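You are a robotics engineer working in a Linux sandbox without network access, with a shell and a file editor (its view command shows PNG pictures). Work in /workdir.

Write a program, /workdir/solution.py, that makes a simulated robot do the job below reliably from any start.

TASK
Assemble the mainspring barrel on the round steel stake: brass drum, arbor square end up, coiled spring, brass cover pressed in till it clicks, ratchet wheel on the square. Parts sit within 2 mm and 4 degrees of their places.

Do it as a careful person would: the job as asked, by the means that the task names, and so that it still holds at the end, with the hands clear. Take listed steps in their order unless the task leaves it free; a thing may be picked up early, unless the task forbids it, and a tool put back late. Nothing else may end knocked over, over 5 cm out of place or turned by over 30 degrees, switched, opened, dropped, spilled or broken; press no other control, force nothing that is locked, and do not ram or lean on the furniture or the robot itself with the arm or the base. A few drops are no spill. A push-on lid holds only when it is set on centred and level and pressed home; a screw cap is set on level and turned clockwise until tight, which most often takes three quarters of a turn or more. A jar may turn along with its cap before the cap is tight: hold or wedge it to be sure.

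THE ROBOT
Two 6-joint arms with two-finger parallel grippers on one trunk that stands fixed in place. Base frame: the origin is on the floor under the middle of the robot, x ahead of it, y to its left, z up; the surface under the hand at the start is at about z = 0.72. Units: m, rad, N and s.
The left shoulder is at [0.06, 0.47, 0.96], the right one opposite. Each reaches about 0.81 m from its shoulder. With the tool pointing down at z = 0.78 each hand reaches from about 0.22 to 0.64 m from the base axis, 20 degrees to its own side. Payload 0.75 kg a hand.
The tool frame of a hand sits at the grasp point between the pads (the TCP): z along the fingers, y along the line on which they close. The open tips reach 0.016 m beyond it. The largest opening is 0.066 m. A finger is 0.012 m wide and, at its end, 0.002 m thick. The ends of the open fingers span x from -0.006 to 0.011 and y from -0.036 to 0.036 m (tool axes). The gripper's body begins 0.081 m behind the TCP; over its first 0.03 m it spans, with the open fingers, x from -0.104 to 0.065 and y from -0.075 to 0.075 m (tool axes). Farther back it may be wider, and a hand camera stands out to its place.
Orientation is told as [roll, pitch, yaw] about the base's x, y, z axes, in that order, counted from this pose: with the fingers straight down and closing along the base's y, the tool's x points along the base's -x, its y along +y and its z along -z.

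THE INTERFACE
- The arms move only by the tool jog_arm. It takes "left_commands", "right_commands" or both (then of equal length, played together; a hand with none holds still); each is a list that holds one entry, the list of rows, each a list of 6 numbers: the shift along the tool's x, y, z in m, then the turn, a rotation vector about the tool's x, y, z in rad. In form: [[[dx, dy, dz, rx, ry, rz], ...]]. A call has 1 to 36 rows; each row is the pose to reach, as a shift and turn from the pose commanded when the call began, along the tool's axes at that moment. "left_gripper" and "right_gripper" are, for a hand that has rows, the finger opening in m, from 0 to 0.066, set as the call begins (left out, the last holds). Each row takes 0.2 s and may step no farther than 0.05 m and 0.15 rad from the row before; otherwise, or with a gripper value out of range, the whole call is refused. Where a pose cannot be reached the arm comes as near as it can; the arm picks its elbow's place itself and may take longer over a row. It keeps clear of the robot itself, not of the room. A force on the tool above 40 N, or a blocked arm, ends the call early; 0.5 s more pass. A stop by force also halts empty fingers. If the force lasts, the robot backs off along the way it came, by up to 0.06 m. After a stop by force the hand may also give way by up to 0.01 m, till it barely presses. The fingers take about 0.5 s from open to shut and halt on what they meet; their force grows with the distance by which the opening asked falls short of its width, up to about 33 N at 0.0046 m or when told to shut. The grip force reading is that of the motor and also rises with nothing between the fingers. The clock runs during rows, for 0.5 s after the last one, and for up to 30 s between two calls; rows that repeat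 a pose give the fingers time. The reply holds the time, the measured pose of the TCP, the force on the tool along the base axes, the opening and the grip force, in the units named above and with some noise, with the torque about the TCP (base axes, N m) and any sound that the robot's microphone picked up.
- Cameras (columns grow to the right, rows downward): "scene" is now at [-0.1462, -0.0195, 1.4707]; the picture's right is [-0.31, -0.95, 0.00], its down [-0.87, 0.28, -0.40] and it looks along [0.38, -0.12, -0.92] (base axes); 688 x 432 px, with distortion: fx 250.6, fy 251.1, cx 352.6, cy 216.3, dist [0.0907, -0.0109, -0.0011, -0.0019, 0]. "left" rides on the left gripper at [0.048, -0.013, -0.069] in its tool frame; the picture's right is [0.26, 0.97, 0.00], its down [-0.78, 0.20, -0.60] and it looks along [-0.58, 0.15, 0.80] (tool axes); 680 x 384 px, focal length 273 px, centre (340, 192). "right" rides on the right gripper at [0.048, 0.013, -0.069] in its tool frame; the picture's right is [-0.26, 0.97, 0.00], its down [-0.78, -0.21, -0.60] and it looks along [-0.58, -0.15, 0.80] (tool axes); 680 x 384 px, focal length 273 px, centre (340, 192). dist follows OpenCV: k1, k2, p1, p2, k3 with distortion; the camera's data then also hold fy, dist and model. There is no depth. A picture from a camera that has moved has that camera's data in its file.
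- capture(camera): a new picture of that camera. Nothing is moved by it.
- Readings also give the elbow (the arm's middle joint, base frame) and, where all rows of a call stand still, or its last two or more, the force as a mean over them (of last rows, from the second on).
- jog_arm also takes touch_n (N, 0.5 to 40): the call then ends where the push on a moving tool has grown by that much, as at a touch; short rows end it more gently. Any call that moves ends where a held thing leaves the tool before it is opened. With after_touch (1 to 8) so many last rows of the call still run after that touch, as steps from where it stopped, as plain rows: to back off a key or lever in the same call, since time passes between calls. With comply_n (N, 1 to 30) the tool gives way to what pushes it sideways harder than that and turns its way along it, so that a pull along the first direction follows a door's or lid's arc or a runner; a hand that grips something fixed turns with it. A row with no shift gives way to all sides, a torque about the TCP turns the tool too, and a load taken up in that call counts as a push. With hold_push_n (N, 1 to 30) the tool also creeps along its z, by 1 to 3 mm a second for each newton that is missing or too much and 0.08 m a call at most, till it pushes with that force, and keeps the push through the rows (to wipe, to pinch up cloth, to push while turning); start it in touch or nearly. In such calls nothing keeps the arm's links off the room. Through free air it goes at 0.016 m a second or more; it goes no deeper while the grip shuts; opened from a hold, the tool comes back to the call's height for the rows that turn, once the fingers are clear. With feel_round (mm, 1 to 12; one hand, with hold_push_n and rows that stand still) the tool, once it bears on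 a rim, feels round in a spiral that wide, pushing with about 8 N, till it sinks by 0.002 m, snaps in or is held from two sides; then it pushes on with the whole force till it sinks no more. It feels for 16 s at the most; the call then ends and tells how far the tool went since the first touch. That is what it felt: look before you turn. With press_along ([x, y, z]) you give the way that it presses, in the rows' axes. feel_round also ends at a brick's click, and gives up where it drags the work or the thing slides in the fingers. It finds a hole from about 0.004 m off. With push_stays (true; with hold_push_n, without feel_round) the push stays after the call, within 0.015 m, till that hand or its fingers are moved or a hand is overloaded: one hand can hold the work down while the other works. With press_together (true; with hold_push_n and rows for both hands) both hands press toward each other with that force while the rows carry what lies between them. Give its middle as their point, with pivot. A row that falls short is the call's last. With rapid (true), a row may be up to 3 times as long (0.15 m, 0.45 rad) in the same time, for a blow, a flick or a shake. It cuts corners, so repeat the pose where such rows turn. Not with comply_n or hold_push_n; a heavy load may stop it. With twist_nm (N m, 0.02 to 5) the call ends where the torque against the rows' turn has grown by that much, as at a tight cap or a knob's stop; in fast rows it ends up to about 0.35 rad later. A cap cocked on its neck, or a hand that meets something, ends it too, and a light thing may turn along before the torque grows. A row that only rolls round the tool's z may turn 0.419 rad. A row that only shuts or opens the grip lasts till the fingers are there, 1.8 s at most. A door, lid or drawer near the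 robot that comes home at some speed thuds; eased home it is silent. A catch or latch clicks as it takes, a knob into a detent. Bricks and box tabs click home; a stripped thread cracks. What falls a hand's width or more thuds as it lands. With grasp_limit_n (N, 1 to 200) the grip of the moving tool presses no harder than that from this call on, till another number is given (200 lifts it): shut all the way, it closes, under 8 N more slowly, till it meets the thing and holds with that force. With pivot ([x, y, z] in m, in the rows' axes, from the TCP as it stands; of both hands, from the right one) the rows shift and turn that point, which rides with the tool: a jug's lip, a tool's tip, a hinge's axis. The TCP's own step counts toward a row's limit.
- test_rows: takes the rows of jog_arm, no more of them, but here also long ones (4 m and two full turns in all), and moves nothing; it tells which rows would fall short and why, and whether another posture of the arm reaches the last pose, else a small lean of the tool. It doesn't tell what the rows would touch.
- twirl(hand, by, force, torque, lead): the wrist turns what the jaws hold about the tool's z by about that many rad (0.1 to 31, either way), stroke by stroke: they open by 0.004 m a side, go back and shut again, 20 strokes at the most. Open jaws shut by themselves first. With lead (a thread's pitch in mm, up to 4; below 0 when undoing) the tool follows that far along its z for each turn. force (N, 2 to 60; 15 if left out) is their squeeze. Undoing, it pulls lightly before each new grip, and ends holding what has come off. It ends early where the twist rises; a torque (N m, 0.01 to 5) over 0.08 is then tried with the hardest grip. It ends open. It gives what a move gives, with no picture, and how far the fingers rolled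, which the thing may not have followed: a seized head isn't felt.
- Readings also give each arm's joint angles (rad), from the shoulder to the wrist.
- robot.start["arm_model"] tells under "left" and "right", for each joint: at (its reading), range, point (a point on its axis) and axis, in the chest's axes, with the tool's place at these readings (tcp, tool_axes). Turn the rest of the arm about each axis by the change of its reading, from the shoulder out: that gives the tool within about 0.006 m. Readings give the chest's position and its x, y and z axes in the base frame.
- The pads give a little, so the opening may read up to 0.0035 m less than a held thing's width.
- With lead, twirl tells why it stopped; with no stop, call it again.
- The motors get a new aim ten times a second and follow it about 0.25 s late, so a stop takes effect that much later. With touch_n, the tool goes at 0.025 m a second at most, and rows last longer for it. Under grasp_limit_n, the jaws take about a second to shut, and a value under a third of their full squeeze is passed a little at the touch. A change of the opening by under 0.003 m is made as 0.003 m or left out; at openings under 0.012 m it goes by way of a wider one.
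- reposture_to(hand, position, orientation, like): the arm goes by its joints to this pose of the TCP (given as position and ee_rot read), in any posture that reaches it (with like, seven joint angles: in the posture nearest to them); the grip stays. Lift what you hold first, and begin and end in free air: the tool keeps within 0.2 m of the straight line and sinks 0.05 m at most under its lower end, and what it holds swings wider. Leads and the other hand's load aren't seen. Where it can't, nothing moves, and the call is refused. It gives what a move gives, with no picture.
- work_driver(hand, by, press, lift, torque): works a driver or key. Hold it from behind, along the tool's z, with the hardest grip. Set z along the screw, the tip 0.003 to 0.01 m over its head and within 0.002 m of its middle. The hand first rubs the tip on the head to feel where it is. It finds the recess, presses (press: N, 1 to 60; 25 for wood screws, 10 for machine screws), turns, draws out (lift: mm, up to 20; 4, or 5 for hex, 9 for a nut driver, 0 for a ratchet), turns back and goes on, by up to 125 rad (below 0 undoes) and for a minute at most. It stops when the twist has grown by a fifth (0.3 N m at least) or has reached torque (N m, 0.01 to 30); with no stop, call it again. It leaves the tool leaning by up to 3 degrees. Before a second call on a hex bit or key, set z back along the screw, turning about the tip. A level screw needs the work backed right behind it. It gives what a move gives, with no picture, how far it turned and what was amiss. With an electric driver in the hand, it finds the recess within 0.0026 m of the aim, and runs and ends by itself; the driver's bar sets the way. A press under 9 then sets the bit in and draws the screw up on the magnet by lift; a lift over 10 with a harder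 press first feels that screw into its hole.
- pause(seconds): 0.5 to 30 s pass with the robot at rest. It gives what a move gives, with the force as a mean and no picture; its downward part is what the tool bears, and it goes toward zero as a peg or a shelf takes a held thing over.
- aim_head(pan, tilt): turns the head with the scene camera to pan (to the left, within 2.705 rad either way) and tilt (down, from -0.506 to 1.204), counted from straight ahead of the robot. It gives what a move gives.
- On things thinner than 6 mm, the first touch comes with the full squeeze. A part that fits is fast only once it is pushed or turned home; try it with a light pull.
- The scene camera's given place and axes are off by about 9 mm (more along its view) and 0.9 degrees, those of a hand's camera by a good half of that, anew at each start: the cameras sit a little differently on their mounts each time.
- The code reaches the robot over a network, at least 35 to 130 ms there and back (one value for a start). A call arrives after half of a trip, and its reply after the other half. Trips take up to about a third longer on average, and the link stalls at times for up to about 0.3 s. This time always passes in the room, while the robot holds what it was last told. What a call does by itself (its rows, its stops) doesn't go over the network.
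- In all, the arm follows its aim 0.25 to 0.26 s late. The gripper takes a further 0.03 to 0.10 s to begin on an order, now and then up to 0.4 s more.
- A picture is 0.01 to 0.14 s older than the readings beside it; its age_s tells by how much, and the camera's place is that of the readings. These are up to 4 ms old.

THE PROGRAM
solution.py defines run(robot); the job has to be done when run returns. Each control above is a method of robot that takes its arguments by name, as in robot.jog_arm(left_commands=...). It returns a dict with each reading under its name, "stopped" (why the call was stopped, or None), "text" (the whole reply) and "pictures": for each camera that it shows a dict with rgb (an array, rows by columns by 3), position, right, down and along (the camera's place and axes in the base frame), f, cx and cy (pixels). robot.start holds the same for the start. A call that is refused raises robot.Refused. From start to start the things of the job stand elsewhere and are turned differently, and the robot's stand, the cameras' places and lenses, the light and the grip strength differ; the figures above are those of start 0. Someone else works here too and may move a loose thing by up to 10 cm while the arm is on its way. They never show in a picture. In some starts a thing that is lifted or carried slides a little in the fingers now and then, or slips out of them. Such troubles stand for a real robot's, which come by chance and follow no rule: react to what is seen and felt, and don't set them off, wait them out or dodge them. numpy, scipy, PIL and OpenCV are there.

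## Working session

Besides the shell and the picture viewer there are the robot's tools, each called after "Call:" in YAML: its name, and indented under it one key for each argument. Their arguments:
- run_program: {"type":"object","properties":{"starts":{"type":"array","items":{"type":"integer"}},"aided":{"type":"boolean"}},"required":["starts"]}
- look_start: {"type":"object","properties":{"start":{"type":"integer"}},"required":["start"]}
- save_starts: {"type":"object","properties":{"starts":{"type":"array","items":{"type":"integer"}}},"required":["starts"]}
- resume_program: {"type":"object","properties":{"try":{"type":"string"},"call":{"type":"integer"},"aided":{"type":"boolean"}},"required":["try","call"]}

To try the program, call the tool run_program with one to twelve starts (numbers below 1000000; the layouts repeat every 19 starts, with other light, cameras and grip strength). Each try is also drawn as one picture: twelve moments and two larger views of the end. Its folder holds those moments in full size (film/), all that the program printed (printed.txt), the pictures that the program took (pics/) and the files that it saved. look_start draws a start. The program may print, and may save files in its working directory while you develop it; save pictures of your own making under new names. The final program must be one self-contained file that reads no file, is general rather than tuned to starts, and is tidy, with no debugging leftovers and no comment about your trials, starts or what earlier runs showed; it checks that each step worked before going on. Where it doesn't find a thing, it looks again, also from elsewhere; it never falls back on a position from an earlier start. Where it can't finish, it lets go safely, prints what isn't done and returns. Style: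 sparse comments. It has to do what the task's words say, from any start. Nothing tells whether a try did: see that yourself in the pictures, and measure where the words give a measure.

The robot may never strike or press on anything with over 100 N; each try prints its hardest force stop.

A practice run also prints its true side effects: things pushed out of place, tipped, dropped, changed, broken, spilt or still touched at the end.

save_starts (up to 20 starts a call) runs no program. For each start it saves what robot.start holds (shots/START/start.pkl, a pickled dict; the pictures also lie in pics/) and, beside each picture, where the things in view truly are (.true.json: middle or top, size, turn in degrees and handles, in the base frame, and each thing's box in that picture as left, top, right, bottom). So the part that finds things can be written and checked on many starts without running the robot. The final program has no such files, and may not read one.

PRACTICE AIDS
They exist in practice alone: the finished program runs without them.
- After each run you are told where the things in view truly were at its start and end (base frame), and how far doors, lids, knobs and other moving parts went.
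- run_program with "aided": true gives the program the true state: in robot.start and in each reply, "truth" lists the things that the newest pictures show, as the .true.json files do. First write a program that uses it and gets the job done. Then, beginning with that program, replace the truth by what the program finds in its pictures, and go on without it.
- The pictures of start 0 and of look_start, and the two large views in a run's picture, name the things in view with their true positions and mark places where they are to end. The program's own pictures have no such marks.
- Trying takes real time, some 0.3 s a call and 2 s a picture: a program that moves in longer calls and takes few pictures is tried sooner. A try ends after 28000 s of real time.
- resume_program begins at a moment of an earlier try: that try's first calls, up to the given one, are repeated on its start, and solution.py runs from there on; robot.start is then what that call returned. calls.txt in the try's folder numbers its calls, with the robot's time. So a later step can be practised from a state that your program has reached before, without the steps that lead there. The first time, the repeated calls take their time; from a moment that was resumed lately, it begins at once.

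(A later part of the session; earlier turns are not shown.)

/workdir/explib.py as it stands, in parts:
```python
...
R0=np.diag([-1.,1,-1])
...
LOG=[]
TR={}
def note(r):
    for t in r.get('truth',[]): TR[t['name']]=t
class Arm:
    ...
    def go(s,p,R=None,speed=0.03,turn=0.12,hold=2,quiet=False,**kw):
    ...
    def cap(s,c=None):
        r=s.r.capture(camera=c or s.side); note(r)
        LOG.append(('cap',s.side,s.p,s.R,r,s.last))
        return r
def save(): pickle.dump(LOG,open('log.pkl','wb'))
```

View /workdir/tmp/a.png

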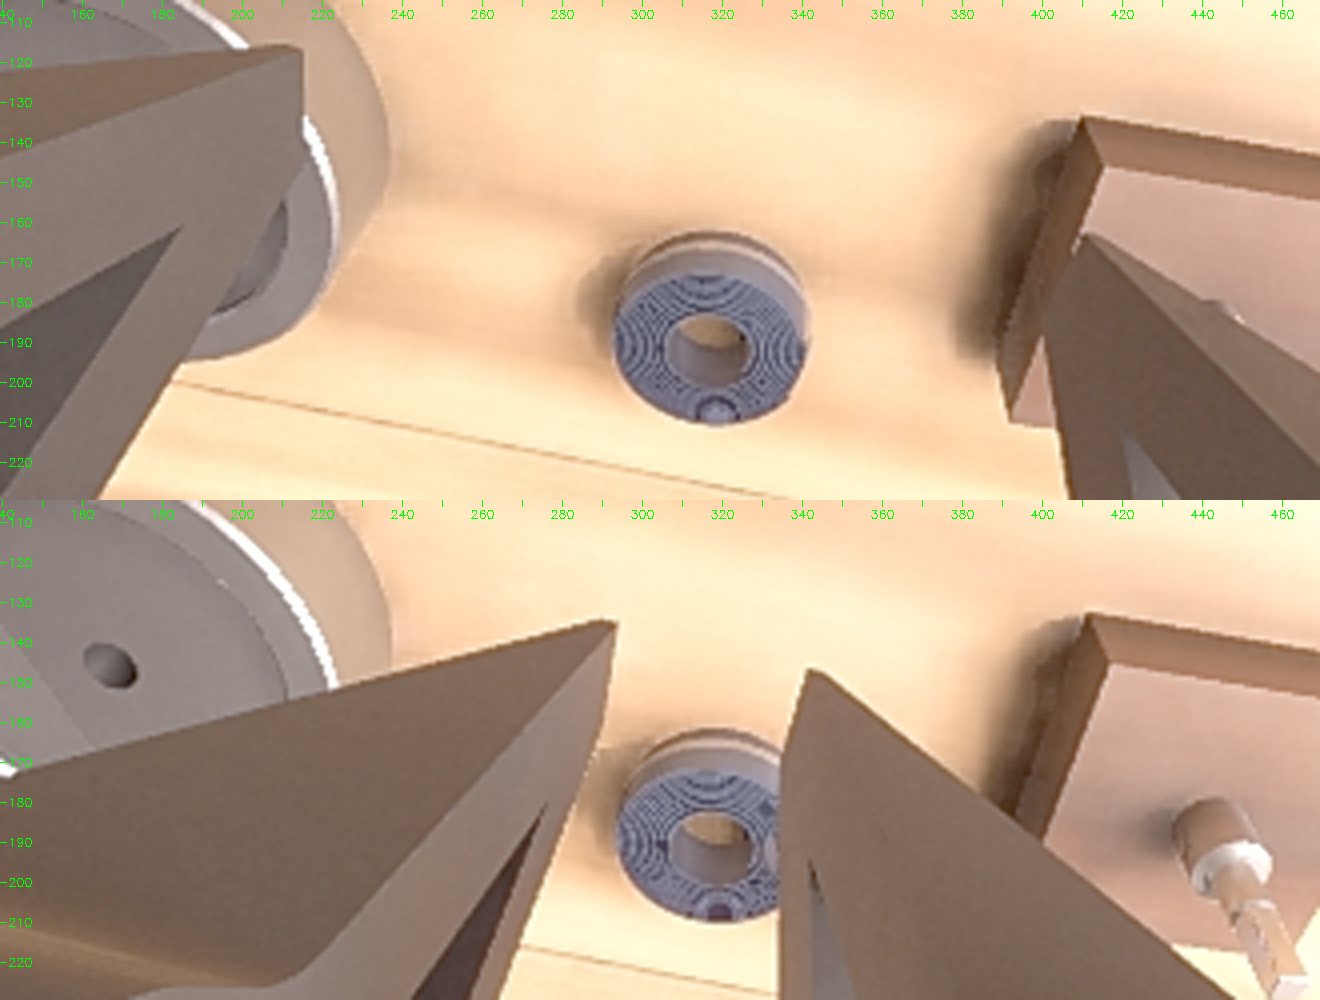

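```bash
mkdir -p /workdir/src; cd /workdir; cat > v0.py <<'EOF'
# first measuring tools
import numpy as np, cv2, pickle, json
from scipy.spatial.transform import Rotation as Rot
from scipy.optimize import least_squares
def rv(w): return cv2.Rodrigues(np.asarray(w,float))[0]
class View:
    def __init__(s,pic):
        s.rgb=pic['rgb']; s.im=cv2.GaussianBlur(pic['rgb'].astype(np.float32),(0,0),0.6)
        M=np.c_[pic['right'],pic['down'],pic['along']]; u,_,v=np.linalg.svd(M); s.R=u@v
        s.p=np.array(pic['position'])*1000; s.f=pic['f']; s.c=np.array([pic['cx'],pic['cy']])-0.5
    def proj(s,P): return P[...,:2]/P[...,2:]*s.f+s.c
def load(run,name):
    d=json.load(open(f'{run}/pics/{name}.json')); d['rgb']=cv2.imread(f'{run}/pics/{name}.png')[:,:,::-1].copy(); return View(d)
def hidden(prof,P,C,eps=0.25):
    D=C-P; L=np.linalg.norm(D,axis=1); D=D/L[:,None]; out=np.zeros(len(P),bool)
    for (r0,z0),(r1,z1) in zip(prof,list(prof[1:])+[prof[0]]):
        if r0==0 and r1==0: continue
        if abs(z1-z0)<1e-6:
            s=(z0-P[:,2])/D[:,2]; r=np.hypot(*(P[:,:2]+s[:,None]*D[:,:2]).T)
            out|=(s>eps)&(s<L)&(r>min(r0,r1))&(r<max(r0,r1))
        else:
            b=(r1-r0)/(z1-z0); a=r0+b*(P[:,2]-z0)
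            A=D[:,0]**2+D[:,1]**2-(b*D[:,2])**2; B=(P[:,:2]*D[:,:2]).sum(1)-a*b*D[:,2]; Cc=(P[:,:2]**2).sum(1)-a*a
            q=B*B-A*Cc; ok=q>0; q=np.sqrt(np.abs(q))
            for sg in (-1,1):
                s=(-B+sg*q)/A; z=P[:,2]+s*D[:,2]
                out|=ok&(s>eps)&(s<L)&(z>min(z0,z1))&(z<max(z0,z1))
    return out
def search(v,uv,n,rng):
    s=np.arange(-rng-1,rng+1.01,0.5); t=np.c_[-n[:,1],n[:,0]]
    pr=0
    for k in (-1,0,1):
        q=(uv+k*t)[:,None,:]+s[None,:,None]*n[:,None,:]
        pr=pr+cv2.remap(v.im,q[...,0].astype(np.float32),q[...,1].astype(np.float32),cv2.INTER_CUBIC,borderMode=cv2.BORDER_REPLICATE)/3
    g=np.linalg.norm(pr[:,2:]-pr[:,:-2],axis=2); s=s[1:-1]
    a,b,c=g[:,:-2],g[:,1:-1],g[:,2:]; s=s[1:-1]
    pk=(b>=a)&(b>c)&(b>4)
    pos=s+0.25*(a-c)/np.minimum(a-2*b+c,-1e-6)
    sc=np.where(pk,np.sqrt(np.minimum(b,60))*np.exp(-(np.where(pk,pos,0)/rng)**2),0)
    k=sc.argmax(1); i=np.arange(len(k))
    return np.where(pk[i,k],pos[i,k],0),np.where(pk[i,k],b[i,k],0)
def circ(r,z,a): return np.c_[r*np.cos(a),r*np.sin(a),np.full(len(a),z)],np.c_[-np.sin(a),np.cos(a),0*a]
EOF
cat > meas.py <<'EOF'
from v0 import *
import sys
def rev(prof,use,walls):
    def f(d,C):
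        pr=prof(d); P=[];T=[];K=[]
        for k in use:
            r,z=pr[k]; n=max(24,int(prof(D0)[k][0]*5)); p,t=circ(r,z,np.arange(n)*2*np.pi/n); P.append(p);T.append(t);K+=[k]*n
        for k in walls:
            r,z0=pr[k]; z1=pr[k+1][1]; h=np.hypot(C[0],C[1])
            for sg in (-1,1):
                a=np.arctan2(C[1],C[0])+sg*np.arccos(min(1,r/h)); n=max(3,int(abs(prof(D0)[k][1]-prof(D0)[k+1][1])))
                z=np.linspace(z0,z1,n+2)[1:-1]
                P.append(np.c_[0*z+(r+0.01)*np.cos(a),0*z+(r+0.01)*np.sin(a),z]); T.append(np.tile([0,0,1.],(n,1))); K+=[100+k]*n
        return np.vstack(P),np.vstack(T),np.array(K),pr
    return f
def measure(views,poses,model,d0,free,tag):
    global D0; D0=d0
    d=dict(d0)
    def pts(v,R,t,d):
        P,T,K,pr=model(d,-R.T@t); return P,T,K,pr
    for it,rng in enumerate([5,4,3,3,2,2,1.5,1.5,1.5,1.2,1.2]):
        obs=[]
        for v,(R,t) in zip(views,poses):
            P,T,K,pr=pts(v,R,t,d); Pc=P@R.T+t; uv=v.proj(Pc); tt=v.proj(Pc+0.1*T@R.T)-uv; tt/=np.linalg.norm(tt,axis=1)[:,None]; n=np.c_[-tt[:,1],tt[:,0]]
            ok=~hidden(pr,P,-R.T@t)&(uv[:,1]>3)&(uv[:,1]<380)
            o,g=search(v,uv,n,rng); w=ok*np.minimum(1,g/25)
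            obs.append((uv+o[:,None]*n,n,w,K,ok))
        fr=free if it>=2 else []
        def res(x):
            dd=dict(d); 
            for k,a in zip(fr,x): dd[k]=d[k]+a
            out=[np.array([(dd[k]-d0[k])*0.3 for k in fr])]
            for i,(v,(R,t),(q,n,w,K,ok)) in enumerate(zip(views,poses,obs)):
                y=x[len(fr)+5*i:][:5]; R2=R@rv([y[0]/30,y[1]/30,0]); t2=t+y[2:]
                P=pts(v,R2,t2,dd)[0]; out.append(((v.proj(P@R2.T+t2)-q)*n).sum(1)*w)
            return np.concatenate(out)
        r=least_squares(res,np.zeros(len(fr)+5*len(views)),loss='cauchy',f_scale=max(0.25,rng/5),max_nfev=8); x=r.x
        for k,a in zip(fr,x): d[k]+=a
        poses=[(R@rv([y[0]/30,y[1]/30,0]),t+y[2:]) for (R,t),y in zip(poses,x[len(fr):].reshape(-1,5))]
    print(tag,{k:round(float(a),2) for k,a in d.items()},'med res',np.median(np.abs(r.fun[r.fun!=0])).round(3))
    ims=[]
    for v,(R,t),(q,n,w,K,ok) in zip(views,poses,obs):
        uv=v.proj(pts(v,R,t,d)[0]@R.T+t); c=(uv.min(0)+uv.max(0))/2; h=np.ptp(uv,axis=0).max()/2+5; sc=225/h
        m=cv2.warpAffine(v.rgb[:,:,::-1],np.array([[sc,0,225-sc*c[0]],[0,sc,225-sc*c[1]]]),(450,450),flags=cv2.INTER_CUBIC)
        for p in ((uv[ok]-c)*sc+225): cv2.circle(m,(int(p[0]*16),int(p[1]*16)),12,(0,255,0),-1,cv2.LINE_AA,4)
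        ims.append(m)
        nb=v.R@R[:,2]; print('   axis deg',np.degrees(nb[:2]).round(2),'base',(v.p+v.R@t).round(1),'dist',np.linalg.norm(t).round(1))
    cv2.imwrite(f'tmp/{tag}.png',np.hstack(ims[:3]))
    return poses,d
def start(v,px,z,ref):
    ray=v.R@np.r_[(np.array(px)-v.c)/v.f,1]; P=v.p+ray*(720+z-v.p[2])/ray[2]; P[2]=720
    R=v.R.T; t=R@(P-v.p)
    return R,t
def coarse(v,R,t,model,d):
    global D0; D0=d
    gx=cv2.Sobel(v.im,cv2.CV_32F,1,0)/8; gy=cv2.Sobel(v.im,cv2.CV_32F,0,1)/8
    best=(-1,)
    P,T,K,pr=model(d,-R.T@t); ok=~hidden(pr,P,-R.T@t); P=P[ok];T=T[ok]; top=np.array([0,0,max(z for r,z in pr)])
    sh=np.mgrid[-4:5,-4:5].reshape(2,-1).T
    for a in np.radians(np.arange(-8,9,2)):
      for b in np.radians(np.arange(-8,9,2)):
        for s in np.arange(0.88,1.13,0.015):
            R2=R@rv([a,b,0]); t2=(t+R@top)*s-R2@top
            Pc=P@R2.T+t2; uv=v.proj(Pc); tt=v.proj(Pc+0.1*T@R2.T)-uv; tt/=np.linalg.norm(tt,axis=1)[:,None]
            q=np.clip(np.round(uv[None,::2]+sh[:,None]).astype(int),0,[679,383]); tt=tt[::2]
            g=np.linalg.norm(gx[q[...,1],q[...,0]]*-tt[:,1,None]+gy[q[...,1],q[...,0]]*tt[:,0,None],axis=2)
            sc=(g/(g+8)).mean(1); k=sc.argmax()
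            if sc[k]>best[0]: best=(sc[k],R2,t2+np.r_[sh[k]*(t2+R2@top)[2]/v.f,0])
    return best[1:]
if __name__=='__main__':
    r4='runs/004_start0'; r3='runs/003_start0'; r2='runs/002_start0'
    def job(tag,items,prof,use,walls,d,free,z):
        vs=[load(r,n) for r,n,p in items]; m=rev(prof,use,walls)
        ps=[coarse(v,*start(v,p,z,0),m,d) for v,(r,n,p) in zip(vs,items)]
        return measure(vs,ps,m,d,free,tag)
    w=sys.argv[1:]
    if 'stake' in w: job('stake',[(r4,'043_left',(335,146)),(r4,'047_left',(321,153)),(r4,'052_left',(327,142)),(r2,'023_left',(332,132))],
        lambda d:[(0,0),(40,0),(40,30-d['c']),(40-d['c'],30),(d['r']+d['c2'],30),(d['r'],30-d['c3']),(d['r'],d['zf']),(d['h'],d['zf']),(d['h'],5),(0,5)],[1,2,3,4,5,6,7],[1],dict(c=1.5,r=30.6,c2=1.2,c3=1.2,zf=26,h=4.5),['c','r','c2','c3','zf','h'],27)
    if 'drum' in w: job('drum',[(r3,'009_left',(328,122)),(r3,'012_left',(318,176)),(r3,'014_left',(313,73))],
        lambda d:[(d['h'],0),(28,0),(28,d['zf']),(d['R'],d['zf']),(d['R'],23-d['c']),(d['R']-d['c'],23),(d['r1']+d['c1'],23),(d['r1'],23-d['c1']),(d['r1'],d['zl']),(d['r2'],d['zl']),(d['r2'],d['zb']),(d['h']+d['ch'],d['zb']),(d['h'],d['zb']-d['ch'])],[0,3,4,5,6,7,8,9,10,11,12],[3],dict(h=4.3,zf=4,R=26.5,c=.6,r1=23.7,c1=.5,zl=20,r2=22,zb=3,ch=.7),['h','zf','R','c','r1','c1','zl','r2','zb','ch'],23)
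    if 'cover' in w: job('cover',[(r4,'081_right',(313,156)),(r4,'084_right',(322,191)),(r4,'086_right',(326,142)),(r2,'037_right',(314,140))],
        lambda d:[(d['h'],0),(23.5,0),(23.5,d['t']),(d['R']+d['f'],d['t']),(d['R'],d['t']+d['f']),(d['R'],d['H']-d['c']),(d['R']-d['c'],d['H']),(d['h'],d['H'])],[1,2,3,4,5,6,7],[4],dict(h=4.3,t=3,R=8,f=1,c=.6,H=11),['h','t','R','f','c','H'],11)
    if 'spring' in w: job('spring',[(r4,'033_left',(331,145)),(r4,'036_left',(316,189)),(r4,'038_left',(305,178)),(r2,'017_left',(334,132))],
        lambda d:[(d['h'],0),(d['R'],0),(d['R'],15),(d['h'],15)],[0,1,2,3],[1],dict(h=8.7,R=20.3),['h','R'],15)
EOF
time python3 meas.py stake drum cover spring; python3 -c "
import cv2,numpy as np
cv2.imwrite('tmp/a.png',np.vstack([cv2.imread(f'tmp/{n}.png') for n in ['stake','drum','cover']]))"
```

```text
stake {'c': 1.03, 'r': 30.56, 'c2': 1.01, 'c3': 1.14, 'zf': 26.08, 'h': 4.45} med res 0.123
   axis deg [ 0.78 -2.  ] base [422.5  -3.5 722.7] dist 132.1
   axis deg [ 0.1 -1.5] base [424.2  -3.7 723.2] dist 124.0
   axis deg [ 0.59 -2.05] base [412.9   0.8 722.4] dist 127.0
   axis deg [ 0.76 -2.02] base [422.3  -2.8 722.3] dist 148.2
drum {'h': 4.21, 'zf': 4.0, 'R': 26.54, 'c': -0.01, 'r1': 24.21, 'c1': 0.01, 'zl': 18.59, 'r2': 22.47, 'zb': 1.64, 'ch': 0.84} med res 0.178
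   axis deg [-9.08  8.57] base [309.9 174.2 723.3] dist 120.8
   axis deg [ 0.11 -2.07] base [312.3 173.2 723.1] dist 124.7
   axis deg [ 1.49 -9.95] base [299.3 174.7 714.2] dist 113.0
cover {'h': 4.22, 't': 2.66, 'R': 8.08, 'f': 1.02, 'c': 0.52, 'H': 10.75} med res 0.103
   axis deg [-1.15  1.18] base [ 330.2 -331.1  722.4] dist 112.5
   axis deg [-1.23  2.66] base [ 330.7 -333.9  720.2] dist 120.1
   axis deg [ 0.46 -0.36] base [ 323.8 -328.8  721.9] dist 122.4
   axis deg [-1.05  1.13] base [ 330.5 -331.6  722.1] dist 124.7
spring {'h': 9.05, 'R': 19.4} med res 0.207
   axis deg [ 0.45 -3.3 ] base [441.4 105.2 723.9] dist 115.9
   axis deg [ 1.86 -7.19] base [442.7 105.4 725.9] dist 116.9
   axis deg [-0.02 -1.53] base [443.3 104.9 724. ] dist 121.3
   axis deg [-8.25 -0.17] base [440.9 104.7 725.3] dist 128.5
real	0m36.444s
user	0m45.469s
sys	0m0.143s
```

View /workdir/tmp/a.png

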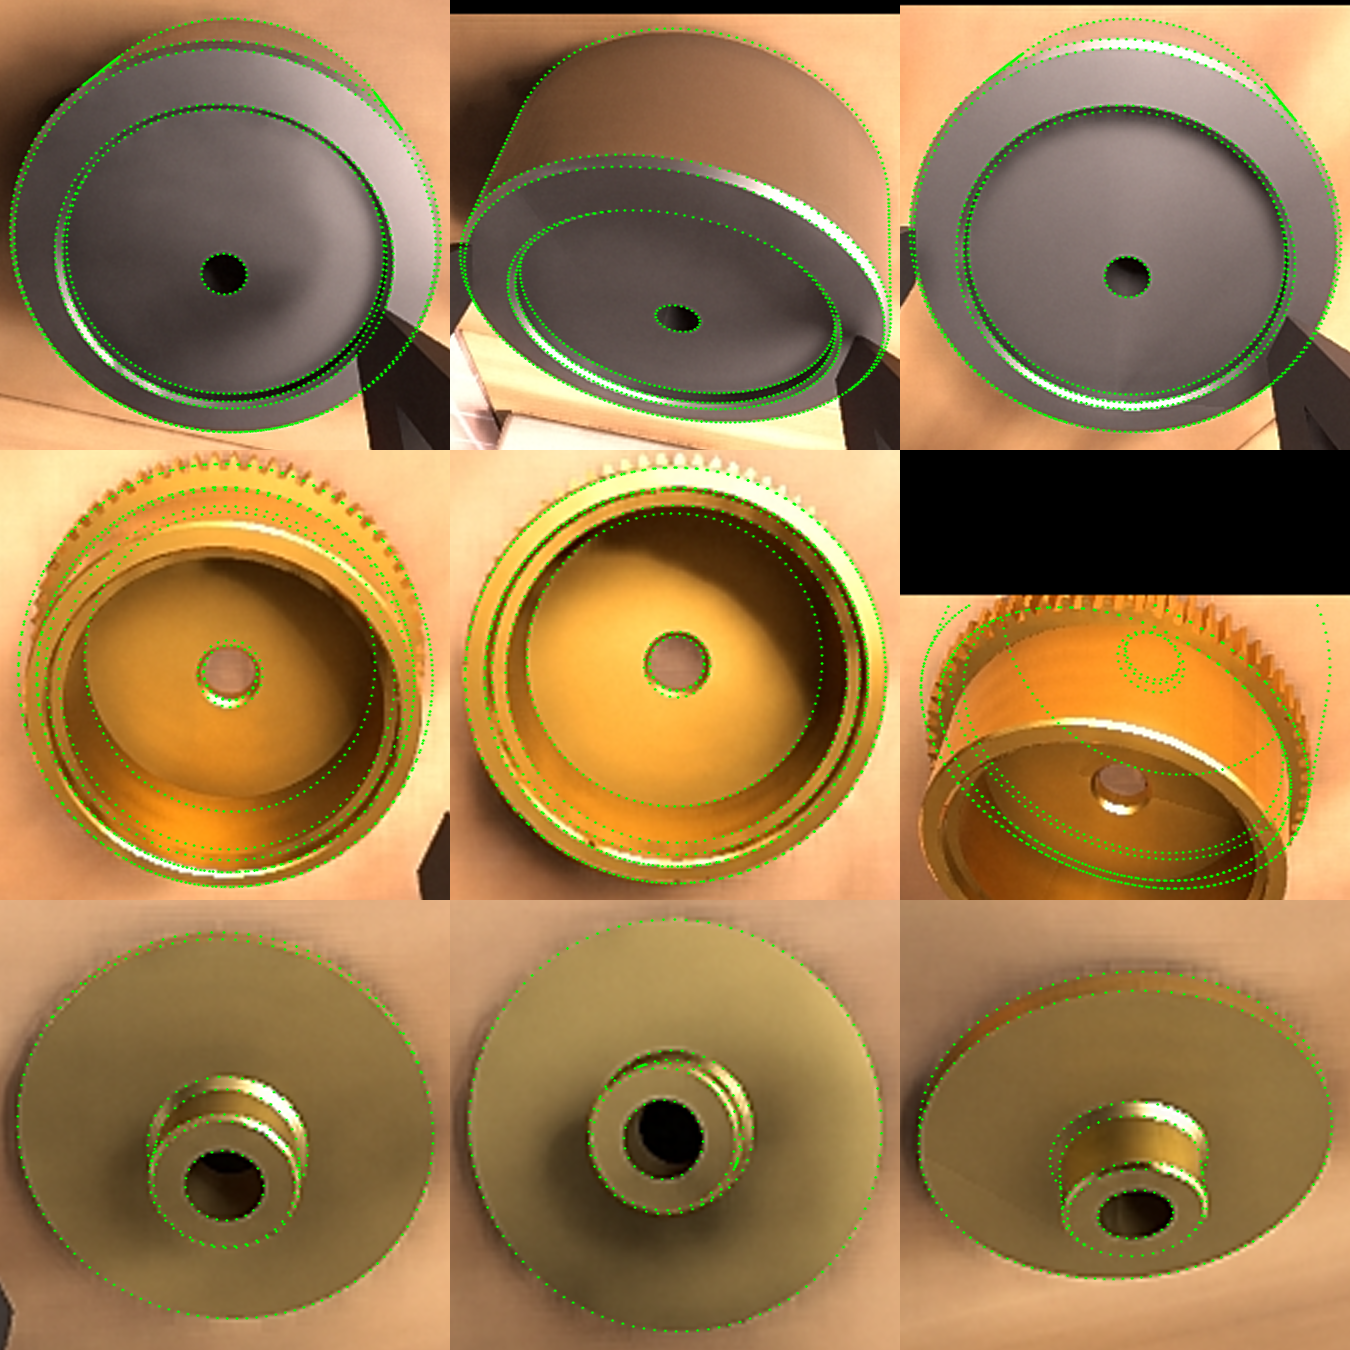

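```bash
cd /workdir; cat > m2.py <<'EOF'
from meas import *
import meas
r4='runs/004_start0'; r3='runs/003_start0'; r2='runs/002_start0'
def st(v,px,z,dist,ax=(0.6,-2)):
    ray=np.r_[(np.array(px)-v.c)/v.f,1]; ray/=np.linalg.norm(ray)
    R=v.R.T@rv(np.radians([-ax[1],ax[0],0])); 
    zz=(720+z+2.5-v.p[2])/(v.R@ray)[2]
    return R,ray*zz-R@[0,0,z]
vs=[load(r3,n) for n in ['009_left','012_left','014_left']]
prof=lambda d:[(d['h'],0),(28,0),(28,d['zf']),(d['R'],d['zf']),(d['R'],23-d['c']),(d['R']-d['c'],23),(d['r1']+d['c1'],23),(d['r1'],23-d['c1']),(d['r1'],d['zl']),(d['r2'],d['zl']),(d['r2'],d['zb']),(d['h']+d['ch'],d['zb']),(d['h'],d['zb']-d['ch'])]
d=dict(h=4.2,zf=4,R=26.5,c=.6,r1=23.6,c1=.5,zl=20.3,r2=22,zb=3,ch=.8)
m=rev(prof,[0,3,4,5,6,7,8,9,10,11,12],[3])
ps=[]
for v,px in zip(vs,[(329,119),(318,176),(311,104)]):
    R,t=st(v,px,23,0); ps.append(coarse(v,R,t,m,d))
ps,d=measure(vs,ps,m,d,['h','zf','c','r1','c1','zl','r2','zb','ch'],'drum')
pickle.dump(ps,open('tmp/drumps.pkl','wb'))
def hough(vs,ps,pr,rr,zz):
    H=np.zeros((len(zz),len(rr)));N=H.copy()+1e-9
    a=np.arange(180)*np.pi/90
    for v,(R,t) in zip(vs,ps):
        gx=cv2.Sobel(v.im,cv2.CV_32F,1,0,ksize=1)/2; gy=cv2.Sobel(v.im,cv2.CV_32F,0,1,ksize=1)/2
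        for i,z in enumerate(zz):
            P=np.stack([rr[:,None]*np.cos(a),rr[:,None]*np.sin(a),np.full((len(rr),180),z)],-1); T=np.stack([-np.sin(a),np.cos(a),0*a],-1)
            ok=~hidden(pr,P.reshape(-1,3),-R.T@t,3.0).reshape(len(rr),-1)
            Pc=P@R.T+t; uv=v.proj(Pc).astype(np.float32); tt=v.proj(Pc+0.1*T@R.T)-uv; tt/=np.linalg.norm(tt,axis=2,keepdims=True)
            g=np.linalg.norm(cv2.remap(gx,uv[...,0],uv[...,1],cv2.INTER_CUBIC)*-tt[...,1:]+cv2.remap(gy,uv[...,0],uv[...,1],cv2.INTER_CUBIC)*tt[...,:1],axis=2)
            H[i]+=(np.sqrt(g)*ok).sum(1); N[i]+=ok.sum(1)
    H=H/(N+30); m=cv2.applyColorMap(np.uint8(np.clip(H/H.max(),0,1)**1.5*255),cv2.COLORMAP_INFERNO)[::-1]; m=cv2.resize(m,None,fx=3,fy=3,interpolation=cv2.INTER_CUBIC)
    for r,z in pr: cv2.drawMarker(m,(int((r-rr[0])*30+1.5),int((zz[-1]-z)*30+1.5)),(0,255,0),0,9)
    return m
cv2.imwrite('tmp/h.png',hough(vs,ps,prof(d),np.arange(2,32,.1),np.arange(-2,26,.1)))
EOF
python3 m2.py; python3 -c "
import cv2,numpy as np
a=cv2.imread('tmp/drum.png');h=cv2.imread('tmp/h.png')
cv2.imwrite('tmp/a.png',np.vstack([a,cv2.copyMakeBorder(h,0,0,0,a.shape[1]-h.shape[1],0)]))"
```

```text
drum {'h': 4.95, 'zf': 8.6, 'R': 26.5, 'c': -0.05, 'r1': 24.21, 'c1': -0.01, 'zl': 20.41, 'r2': 22.08, 'zb': 3.67, 'ch': -0.01} med res 0.223
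   axis deg [-9.5  10.07] base [310.2 173.7 723.1] dist 121.2
   axis deg [ 0.56 -2.67] base [312.  173.4 723.4] dist 124.4
   axis deg [-5.57  7.89] base [303.1 166.8 725.4] dist 109.2
```

View /workdir/tmp/a.png

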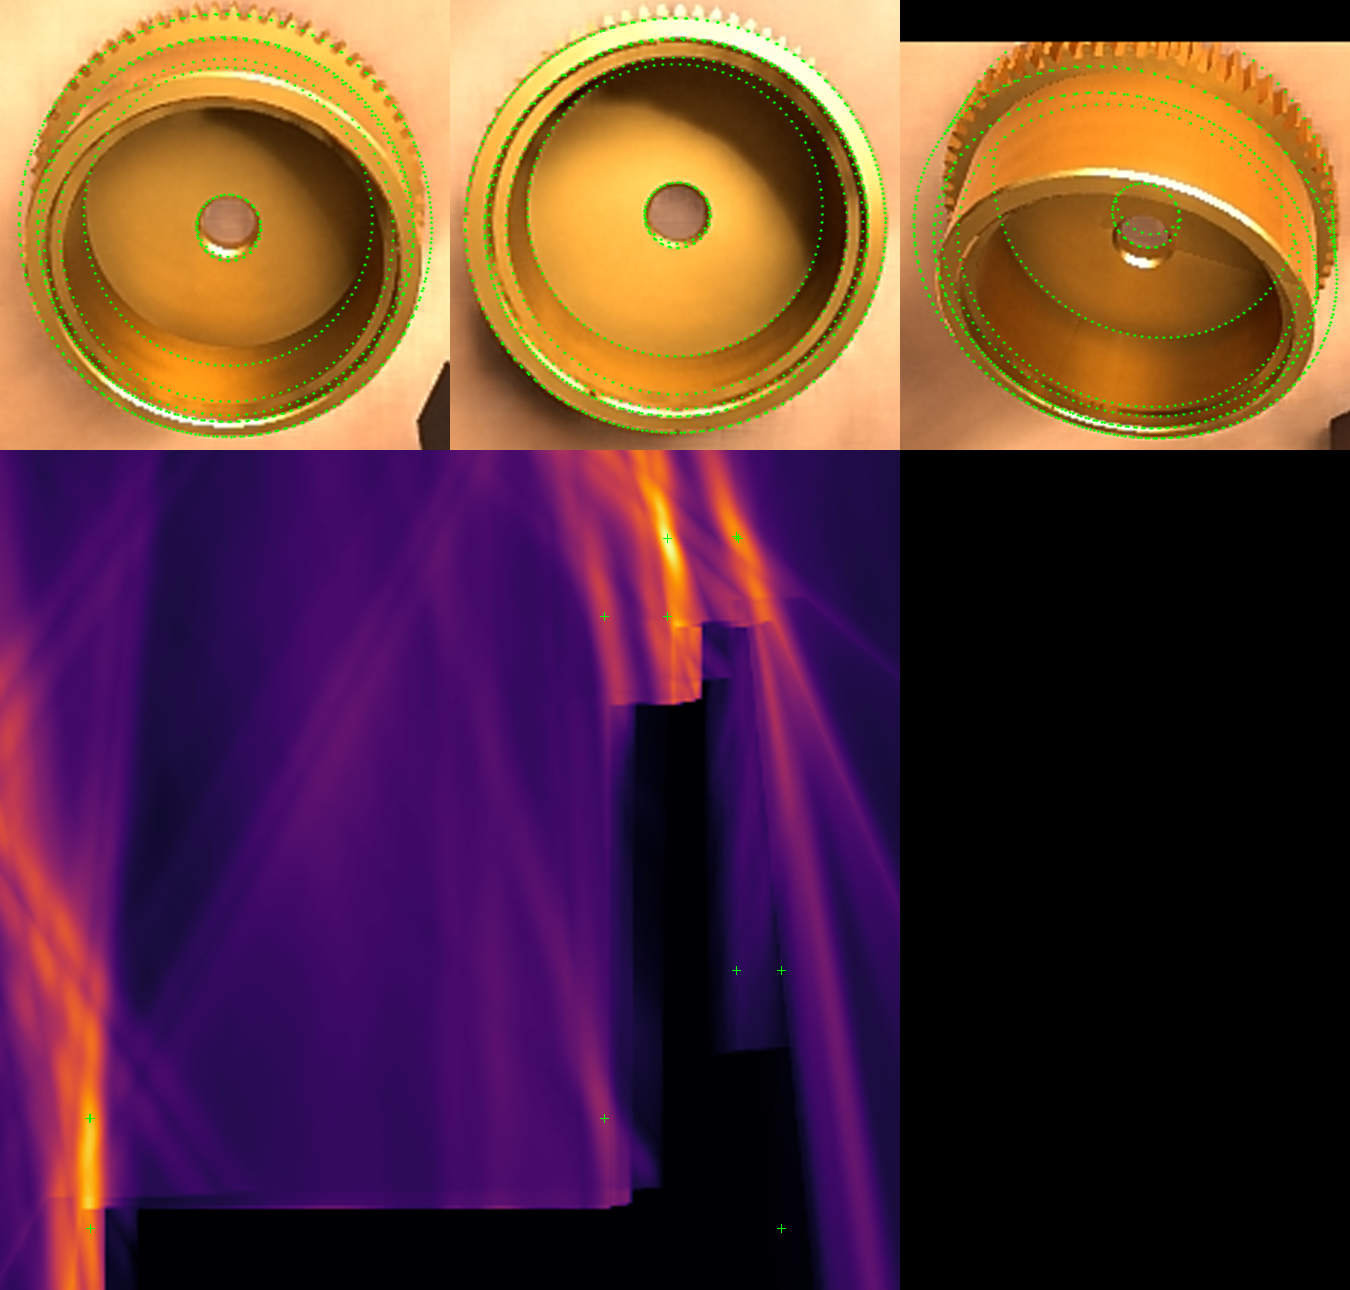

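```bash
cd /workdir; python3 - <<'EOF'
s=open('m2.py').read()
s=s.replace("""for v,px in zip(vs,[(329,119),(318,176),(311,104)]):
    R,t=st(v,px,23,0); ps.append(coarse(v,R,t,m,d))""","""rims=[[(170,210),(465,215),(320,70),(320,341),(205,115),(425,110),(215,300),(420,305)],[(153,315),(441,315),(298,171),(298,457)],[(125,160),(437,190),(280,64),(295,285)]]
for v,px,rim in zip(vs,[(329,126),(318,176),(311,104)],rims):
    R,t=st(v,px,23,0); q=np.array(rim)/2+[170,20]-0.25
    def f(x):
        uv=v.proj(circ(26.5,23,np.arange(2000)*np.pi/1000)[0]@R.T+t+x)
        return np.linalg.norm(uv[None]-q[:,None],axis=2).min(1)
    r=least_squares(f,np.zeros(3),diff_step=1e-2,x_scale=1); 
    from scipy.optimize import minimize
    r=minimize(lambda x:(f(x)**2).sum(),np.zeros(3),method='Powell'); print(r.x,f(r.x).round(1)); ps.append((R,t+r.x))""")
open('m2.py','w').write(s)
s=open('meas.py').read()
s=s.replace("[5,4,3,3,2,2,1.5,1.5,1.5,1.2,1.2]","[3,3,2,2,2,2,1.5,1.5,1.5,1.2,1.2]")
open('meas.py','w').write(s)
EOF
python3 m2.py; python3 -c "
import cv2,numpy as np
a=cv2.imread('tmp/drum.png');h=cv2.imread('tmp/h.png')
cv2.imwrite('tmp/a.png',np.vstack([a,cv2.copyMakeBorder(h,0,0,0,a.shape[1]-h.shape[1],0)]))"
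```

```text
[-0.14356576  2.09060782  2.88191958] [0.4 0.4 0.7 0.1 0.4 1.4 0.3 0.6]
[ 0.94763048  1.68523619 -1.31102414] [0.1 0.2 0.2 0.2]
[-0.56313486  3.95693696  4.81060206] [0.9 0.8 0.9 1.7]
drum {'h': 4.16, 'zf': 5.17, 'R': 26.5, 'c': 0.46, 'r1': 23.47, 'c1': 0.49, 'zl': 20.03, 'r2': 21.9, 'zb': 3.59, 'ch': 0.78} med res 0.163
   axis deg [ 0.97 -1.92] base [309.5 174.4 722.3] dist 121.6
   axis deg [ 0.48 -2.37] base [311.9 173.4 724.5] dist 123.3
   axis deg [1.32 1.33] base [306.5 161.8 723.4] dist 114.7
```

View /workdir/tmp/a.png

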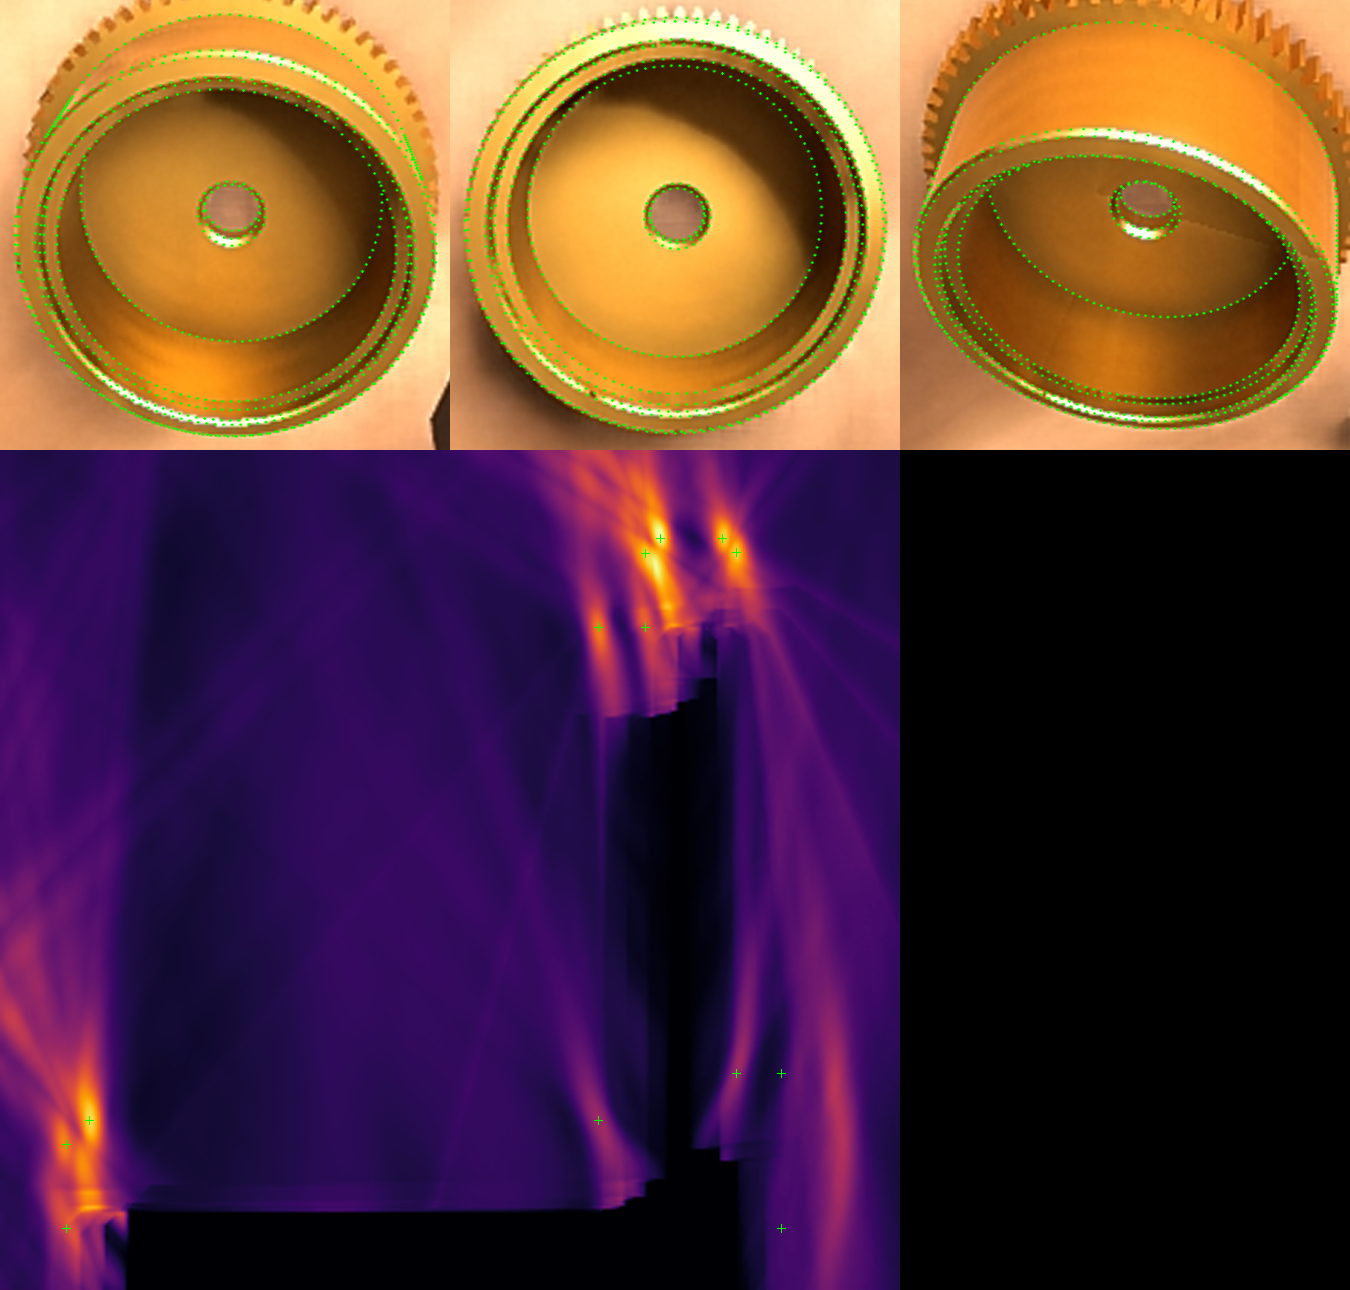

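```bash
cd /workdir; cat >> explib.py <<'EOF'
J6=[0,1,3,4,5,6]
def rv(w): return Rot.from_rotvec(w).as_matrix()
class Kin:
    def __init__(s,start,side):
        m=start['arm_model'][side]; o=np.array(start['chest position'])
        s.at=np.array(m['at'])[J6]; s.pt=np.array(m['point'])[J6]+o; s.ax=np.array(m['axis'])[J6]; s.ax/=np.linalg.norm(s.ax,axis=1)[:,None]
        s.tcp=np.array(m['tcp'])+o; u,_,v=np.linalg.svd(np.array(m['tool_axes']).T); s.R=u@v
    def fk(s,q):
        R=np.eye(3); t=np.zeros(3); A=[];P=[]
        for a,p,d in zip(s.ax,s.pt,q-s.at):
            A.append(R@a); P.append(R@p+t); M=rv(a*d); t=R@(p-M@p)+t; R=R@M
        p=R@s.tcp+t; A=np.array(A); P=np.array(P)
        return p,R@s.R,np.vstack([np.cross(A,p-P).T,A.T])
    def ik(s,p,R,q):
        q=np.array(q,float)
        for i in range(20):
            p1,R1,J=s.fk(q); e=np.r_[p-p1,Rot.from_matrix(R@R1.T).as_rotvec()]
            q+=np.linalg.solve(J,e)
            if np.abs(e).max()<1e-7: break
        return q
def qm(A): return np.array(A.last[A.side+'_joint angles'])[J6]
def path(A,poses,**kw):
    rows=[list(np.r_[A.R.T@(p-A.p),Rot.from_matrix(A.R.T@R).as_rotvec()]) for p,R in poses]
    if 'grip' in kw: kw[A.side+'_gripper']=kw.pop('grip')
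    r=A.r.jog_arm(**{A.side+'_commands':[rows]},**kw)
    A.p,A.R=poses[-1]; A.last=r; note(r); LOG.append(('go',A.side,A.p,A.R,r))
    if 'out of reach' in r['text'] or r['stopped']: print('SHORT',r['text'])
    return r
EOF
cat > solution.py <<'EOF'
import sys; sys.path.insert(0,'/workdir')
from explib import *
def run(robot):
    L=Arm(robot,'left'); Rr=Arm(robot,'right')
    Rr.go([0.35,-0.35,1.0],R0)
    K=Kin(robot.start,'left')
    c=np.array(TR['round steel stake']['centre'])
    L.go([c[0],c[1],0.86],R0); L.go([c[0],c[1],0.80],R0)
    q0=K.ik(L.p,L.R,qm(L)); out=[]
    for j,st in enumerate([0.003,0.003,0.004,0.005,0.005,0.008]):
        for k in [1,2,3,4,5,6,7,8,7,6,5,4,3,2,1,0,-1,-2,-3,-4,-5,-6,-7,-8,-6,-4,-2,0]:
            q=q0.copy(); q[j]+=k*st
            path(L,[K.fk(q)[:2]])
            out.append((j,q,qm(L),K.ik(L.pm,L.Rm,q),L.last['time_s']))
            if k in (8,-8,0): L.cap()
    pickle.dump((robot.start,out),open('out.pkl','wb'))
    save()
EOF
```

```text
(no output)
```

Call:
run_program:
  starts: [0,5]
  aided: true

```text
start 0: the program ran to its end; ended at 138 s after 195 calls; force stops 0; side effects: none; picture: runs/005_start0/film.png
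truly, at the start (base frame, m): toothed barrel drum middle [0.315, 0.176, 0.731], turned 76.0 degrees; barrel arbor middle [0.405, 0.2, 0.758], turned -85.0 degrees; coiled mainspring middle [0.44, 0.11, 0.727], turned 66.0 degrees; ratchet wheel middle [0.32, -0.096, 0.726], turned 10.0 degrees; barrel cover middle [0.33, -0.326, 0.725], turned 128.0 degrees; arbor block middle [0.405, 0.2, 0.731], turned -85.0 degrees; round steel stake middle [0.42, 0.0, 0.735], turned -90.0 degrees; solder reel middle [0.545, 0.105, 0.732], turned 90.0 degrees; socket switch middle [0.578, -0.016, 0.751], turned to -12.0 degrees (shut -12.0, open 12.0); steel parts tray middle [0.56, 0.225, 0.729], turned 92.0 degrees; soldering iron rest middle [0.67, 0.13, 0.736], turned 90.0 degrees; lighter button middle [0.687, -0.162, 0.725], slid to -0.0 (shut 0.0, open 0.004)
truly, at the end (base frame, m): toothed barrel drum middle [0.315, 0.176, 0.731], turned 76.0 degrees; barrel arbor middle [0.405, 0.2, 0.758], turned -85.0 degrees; coiled mainspring middle [0.44, 0.11, 0.727], turned 66.0 degrees; ratchet wheel middle [0.32, -0.096, 0.726], turned 10.0 degrees; barrel cover middle [0.33, -0.326, 0.725], turned 128.0 degrees; round steel stake middle [0.42, 0.0, 0.735], turned -90.0 degrees; socket switch middle [0.578, -0.016, 0.751], turned to -12.0 degrees (shut -12.0, open 12.0); solder reel middle [0.545, 0.105, 0.732], turned 90.0 degrees; arbor block middle [0.405, 0.2, 0.731], turned -85.0 degrees; steel parts tray middle [0.56, 0.225, 0.729], turned 92.0 degrees; soldering iron rest middle [0.67, 0.13, 0.736], turned 90.0 degrees; lighter button middle [0.687, -0.162, 0.725], slid to -0.0 (shut 0.0, open 0.004); orange lighter middle [0.723, -0.164, 0.725], turned -174.0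 degrees; time setting knob middle [0.785, -0.21, 0.725], turned 59.0 degrees; large plain gear middle [0.739, -0.302, 0.721], turned 90.0 degrees
truly, parts that move: socket switch turns from -12 (shut) to 12 (open) degrees: -12 at the start, -12 to -12 on the way, -12 at the end; lighter button slides from 0 (shut) to 4 (open) mm: -0 at the start, -0 to -0 on the way, -0 at the end
go [ 0.35 -0.35  1.  ] -> [0.352, -0.3478, 0.9967] [0.002, 0.014, 0.0] [6.0, 2.5, 0.6] 0.066 None 2.6
go [0.42 0.   0.86] -> [0.4221, -0.0013, 0.8644] [-0.005, -0.007, -0.002] [-3.1, 4.8, 0.3] 0.066 None 5.3
go [0.42 0.   0.8 ] -> [0.4226, -0.0003, 0.8047] [-0.004, -0.006, -0.002] [0.8, -1.4, 2.5] 0.066 None 6.7

start 5: the program ran to its end; ended at 142 s after 195 calls; force stops 0; side effects: none; picture: runs/005_start5/film.png
truly, at the start (base frame, m): toothed barrel drum middle [0.572, 0.211, 0.731], turned -91.0 degrees; barrel arbor middle [0.474, 0.266, 0.758], turned -71.0 degrees; coiled mainspring middle [0.371, 0.166, 0.727], turned 38.0 degrees; ratchet wheel middle [0.505, -0.018, 0.726], turned -178.0 degrees; barrel cover middle [0.412, -0.05, 0.725], turned -31.0 degrees; arbor block middle [0.474, 0.266, 0.731], turned -71.0 degrees; round steel stake middle [0.52, 0.1, 0.735], turned -90.0 degrees; solder reel middle [0.645, 0.205, 0.732], turned 90.0 degrees
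truly, at the end (base frame, m): toothed barrel drum middle [0.572, 0.211, 0.731], turned -91.0 degrees; barrel arbor middle [0.474, 0.266, 0.758], turned -71.0 degrees; coiled mainspring middle [0.371, 0.166, 0.727], turned 38.0 degrees; ratchet wheel middle [0.505, -0.018, 0.726], turned -178.0 degrees; barrel cover middle [0.412, -0.05, 0.725], turned -31.0 degrees; round steel stake middle [0.52, 0.1, 0.735], turned -90.0 degrees; socket switch middle [0.678, 0.084, 0.751], turned to -12.0 degrees (shut -12.0, open 12.0); solder reel middle [0.645, 0.205, 0.732], turned 90.0 degrees; arbor block middle [0.474, 0.266, 0.731], turned -71.0 degrees; steel parts tray middle [0.66, 0.325, 0.729], turned 92.0 degrees; soldering iron rest middle [0.77, 0.23, 0.736], turned 90.0 degrees; orange lighter middle [0.823, -0.064, 0.725], turned -174.0 degrees; time setting knob middle [0.885, -0.11, 0.725], turned 59.0 degrees; large plain gear middle [0.839, -0.202, 0.721], turned 90.0 degrees
truly, parts that move: socket switch turns from -12 (shut) to 12 (open) degrees: -12 at the start, -12 to -12 on the way, -12 at the end
go [ 0.35 -0.35  1.  ] -> [0.3502, -0.3511, 0.9973] [0.007, 0.019, 0.0] [5.3, 1.9, 1.4] 0.066 None 3.2
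go [0.52 0.1  0.86] -> [0.5184, 0.097, 0.8535] [0.009, 0.012, -0.002] [6.5, -5.8, 0.6] 0.066 None 6.1
go [0.52 0.1  0.8 ] -> [0.5183, 0.0984, 0.8034] [0.005, 0.007, 0.0] [-10.1, 7.4, 1.6] 0.066 None 7.5
```

```bash
cd /workdir; python3 -c "import matplotlib" ; cat > plot.py <<'EOF'
import cv2, numpy as np
COL=[(200,0,0),(0,0,220),(0,140,0),(0,150,200),(180,0,180),(120,120,0),(0,0,0)]
def panel(series,title='',w=450,h=300,lines=True):
    m=np.full((h,w,3),255,np.uint8)
    X=np.concatenate([np.asarray(s[0],float) for s in series]); Y=np.concatenate([np.asarray(s[1],float) for s in series])
    x0,x1,y0,y1=X.min(),X.max()+1e-9,Y.min(),Y.max()+1e-9
    f=lambda x,y:(int(45+(x-x0)/(x1-x0)*(w-55)),int(h-22-(y-y0)/(y1-y0)*(h-42)))
    for y in np.linspace(y0,y1,5): cv2.line(m,f(x0,y),f(x1,y),(225,225,225)); cv2.putText(m,f'{y:.3g}',(0,f(x0,y)[1]+4),0,0.35,0)
    for x in np.linspace(x0,x1,5): cv2.line(m,f(x,y0),f(x,y1),(225,225,225)); cv2.putText(m,f'{x:.3g}',(f(x,y0)[0]-14,h-6),0,0.35,0)
    for (x,y),c in zip(series,COL*5):
        p=[f(a,b) for a,b in zip(x,y)]
        for a in p: cv2.circle(m,a,2,c,-1)
        if lines:
            for a,b in zip(p,p[1:]): cv2.line(m,a,b,c,1,cv2.LINE_AA)
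    cv2.putText(m,title,(50,13),0,0.45,0); return m
def grid(ps,cols,out):
    while len(ps)%cols: ps=ps+[np.zeros_like(ps[0])]
    cv2.imwrite(out,np.vstack([np.hstack(ps[i:i+cols]) for i in range(0,len(ps),cols)]))
EOF
python3 -c "
from plot import *
import pickle
D=[pickle.load(open(f'runs/005_start{s}/out.pkl','rb'))[1] for s in (0,5)]
ps=[]
for j in range(6):
    se=[]
    for o in D:
        e=[x for x in o if x[0]==j]; q0=e[-1][1][j]
        se.append(([1000*(x[1][j]-q0) for x in e],[1000*(x[2][j]-q0) for x in e]))
        se.append(([1000*(x[1][j]-q0) for x in e],[1000*(x[3][j]-q0) for x in e]))
    ps.append(panel(se,f'joint {j}'))
for o in D:
    ps.append(panel([(np.arange(len(o)),[1000*(x[2][j]-x[1][j]) for x in o]) for j in range(6)],'meas-cmd'))
grid(ps,3,'tmp/a.png')
print(np.round(D[0][0][1],3),np.round(D[1][0][1],3))
"
```

```text
[9.200e-01 1.106e+00 6.040e-01 1.000e-03 1.433e+00 9.160e-01] [0.68  1.092 0.632 0.    1.419 0.676]Traceback (most recent call last):
  File "<string>", line 1, in <module>
    import matplotlib
ModuleNotFoundError: No module named 'matplotlib'
```

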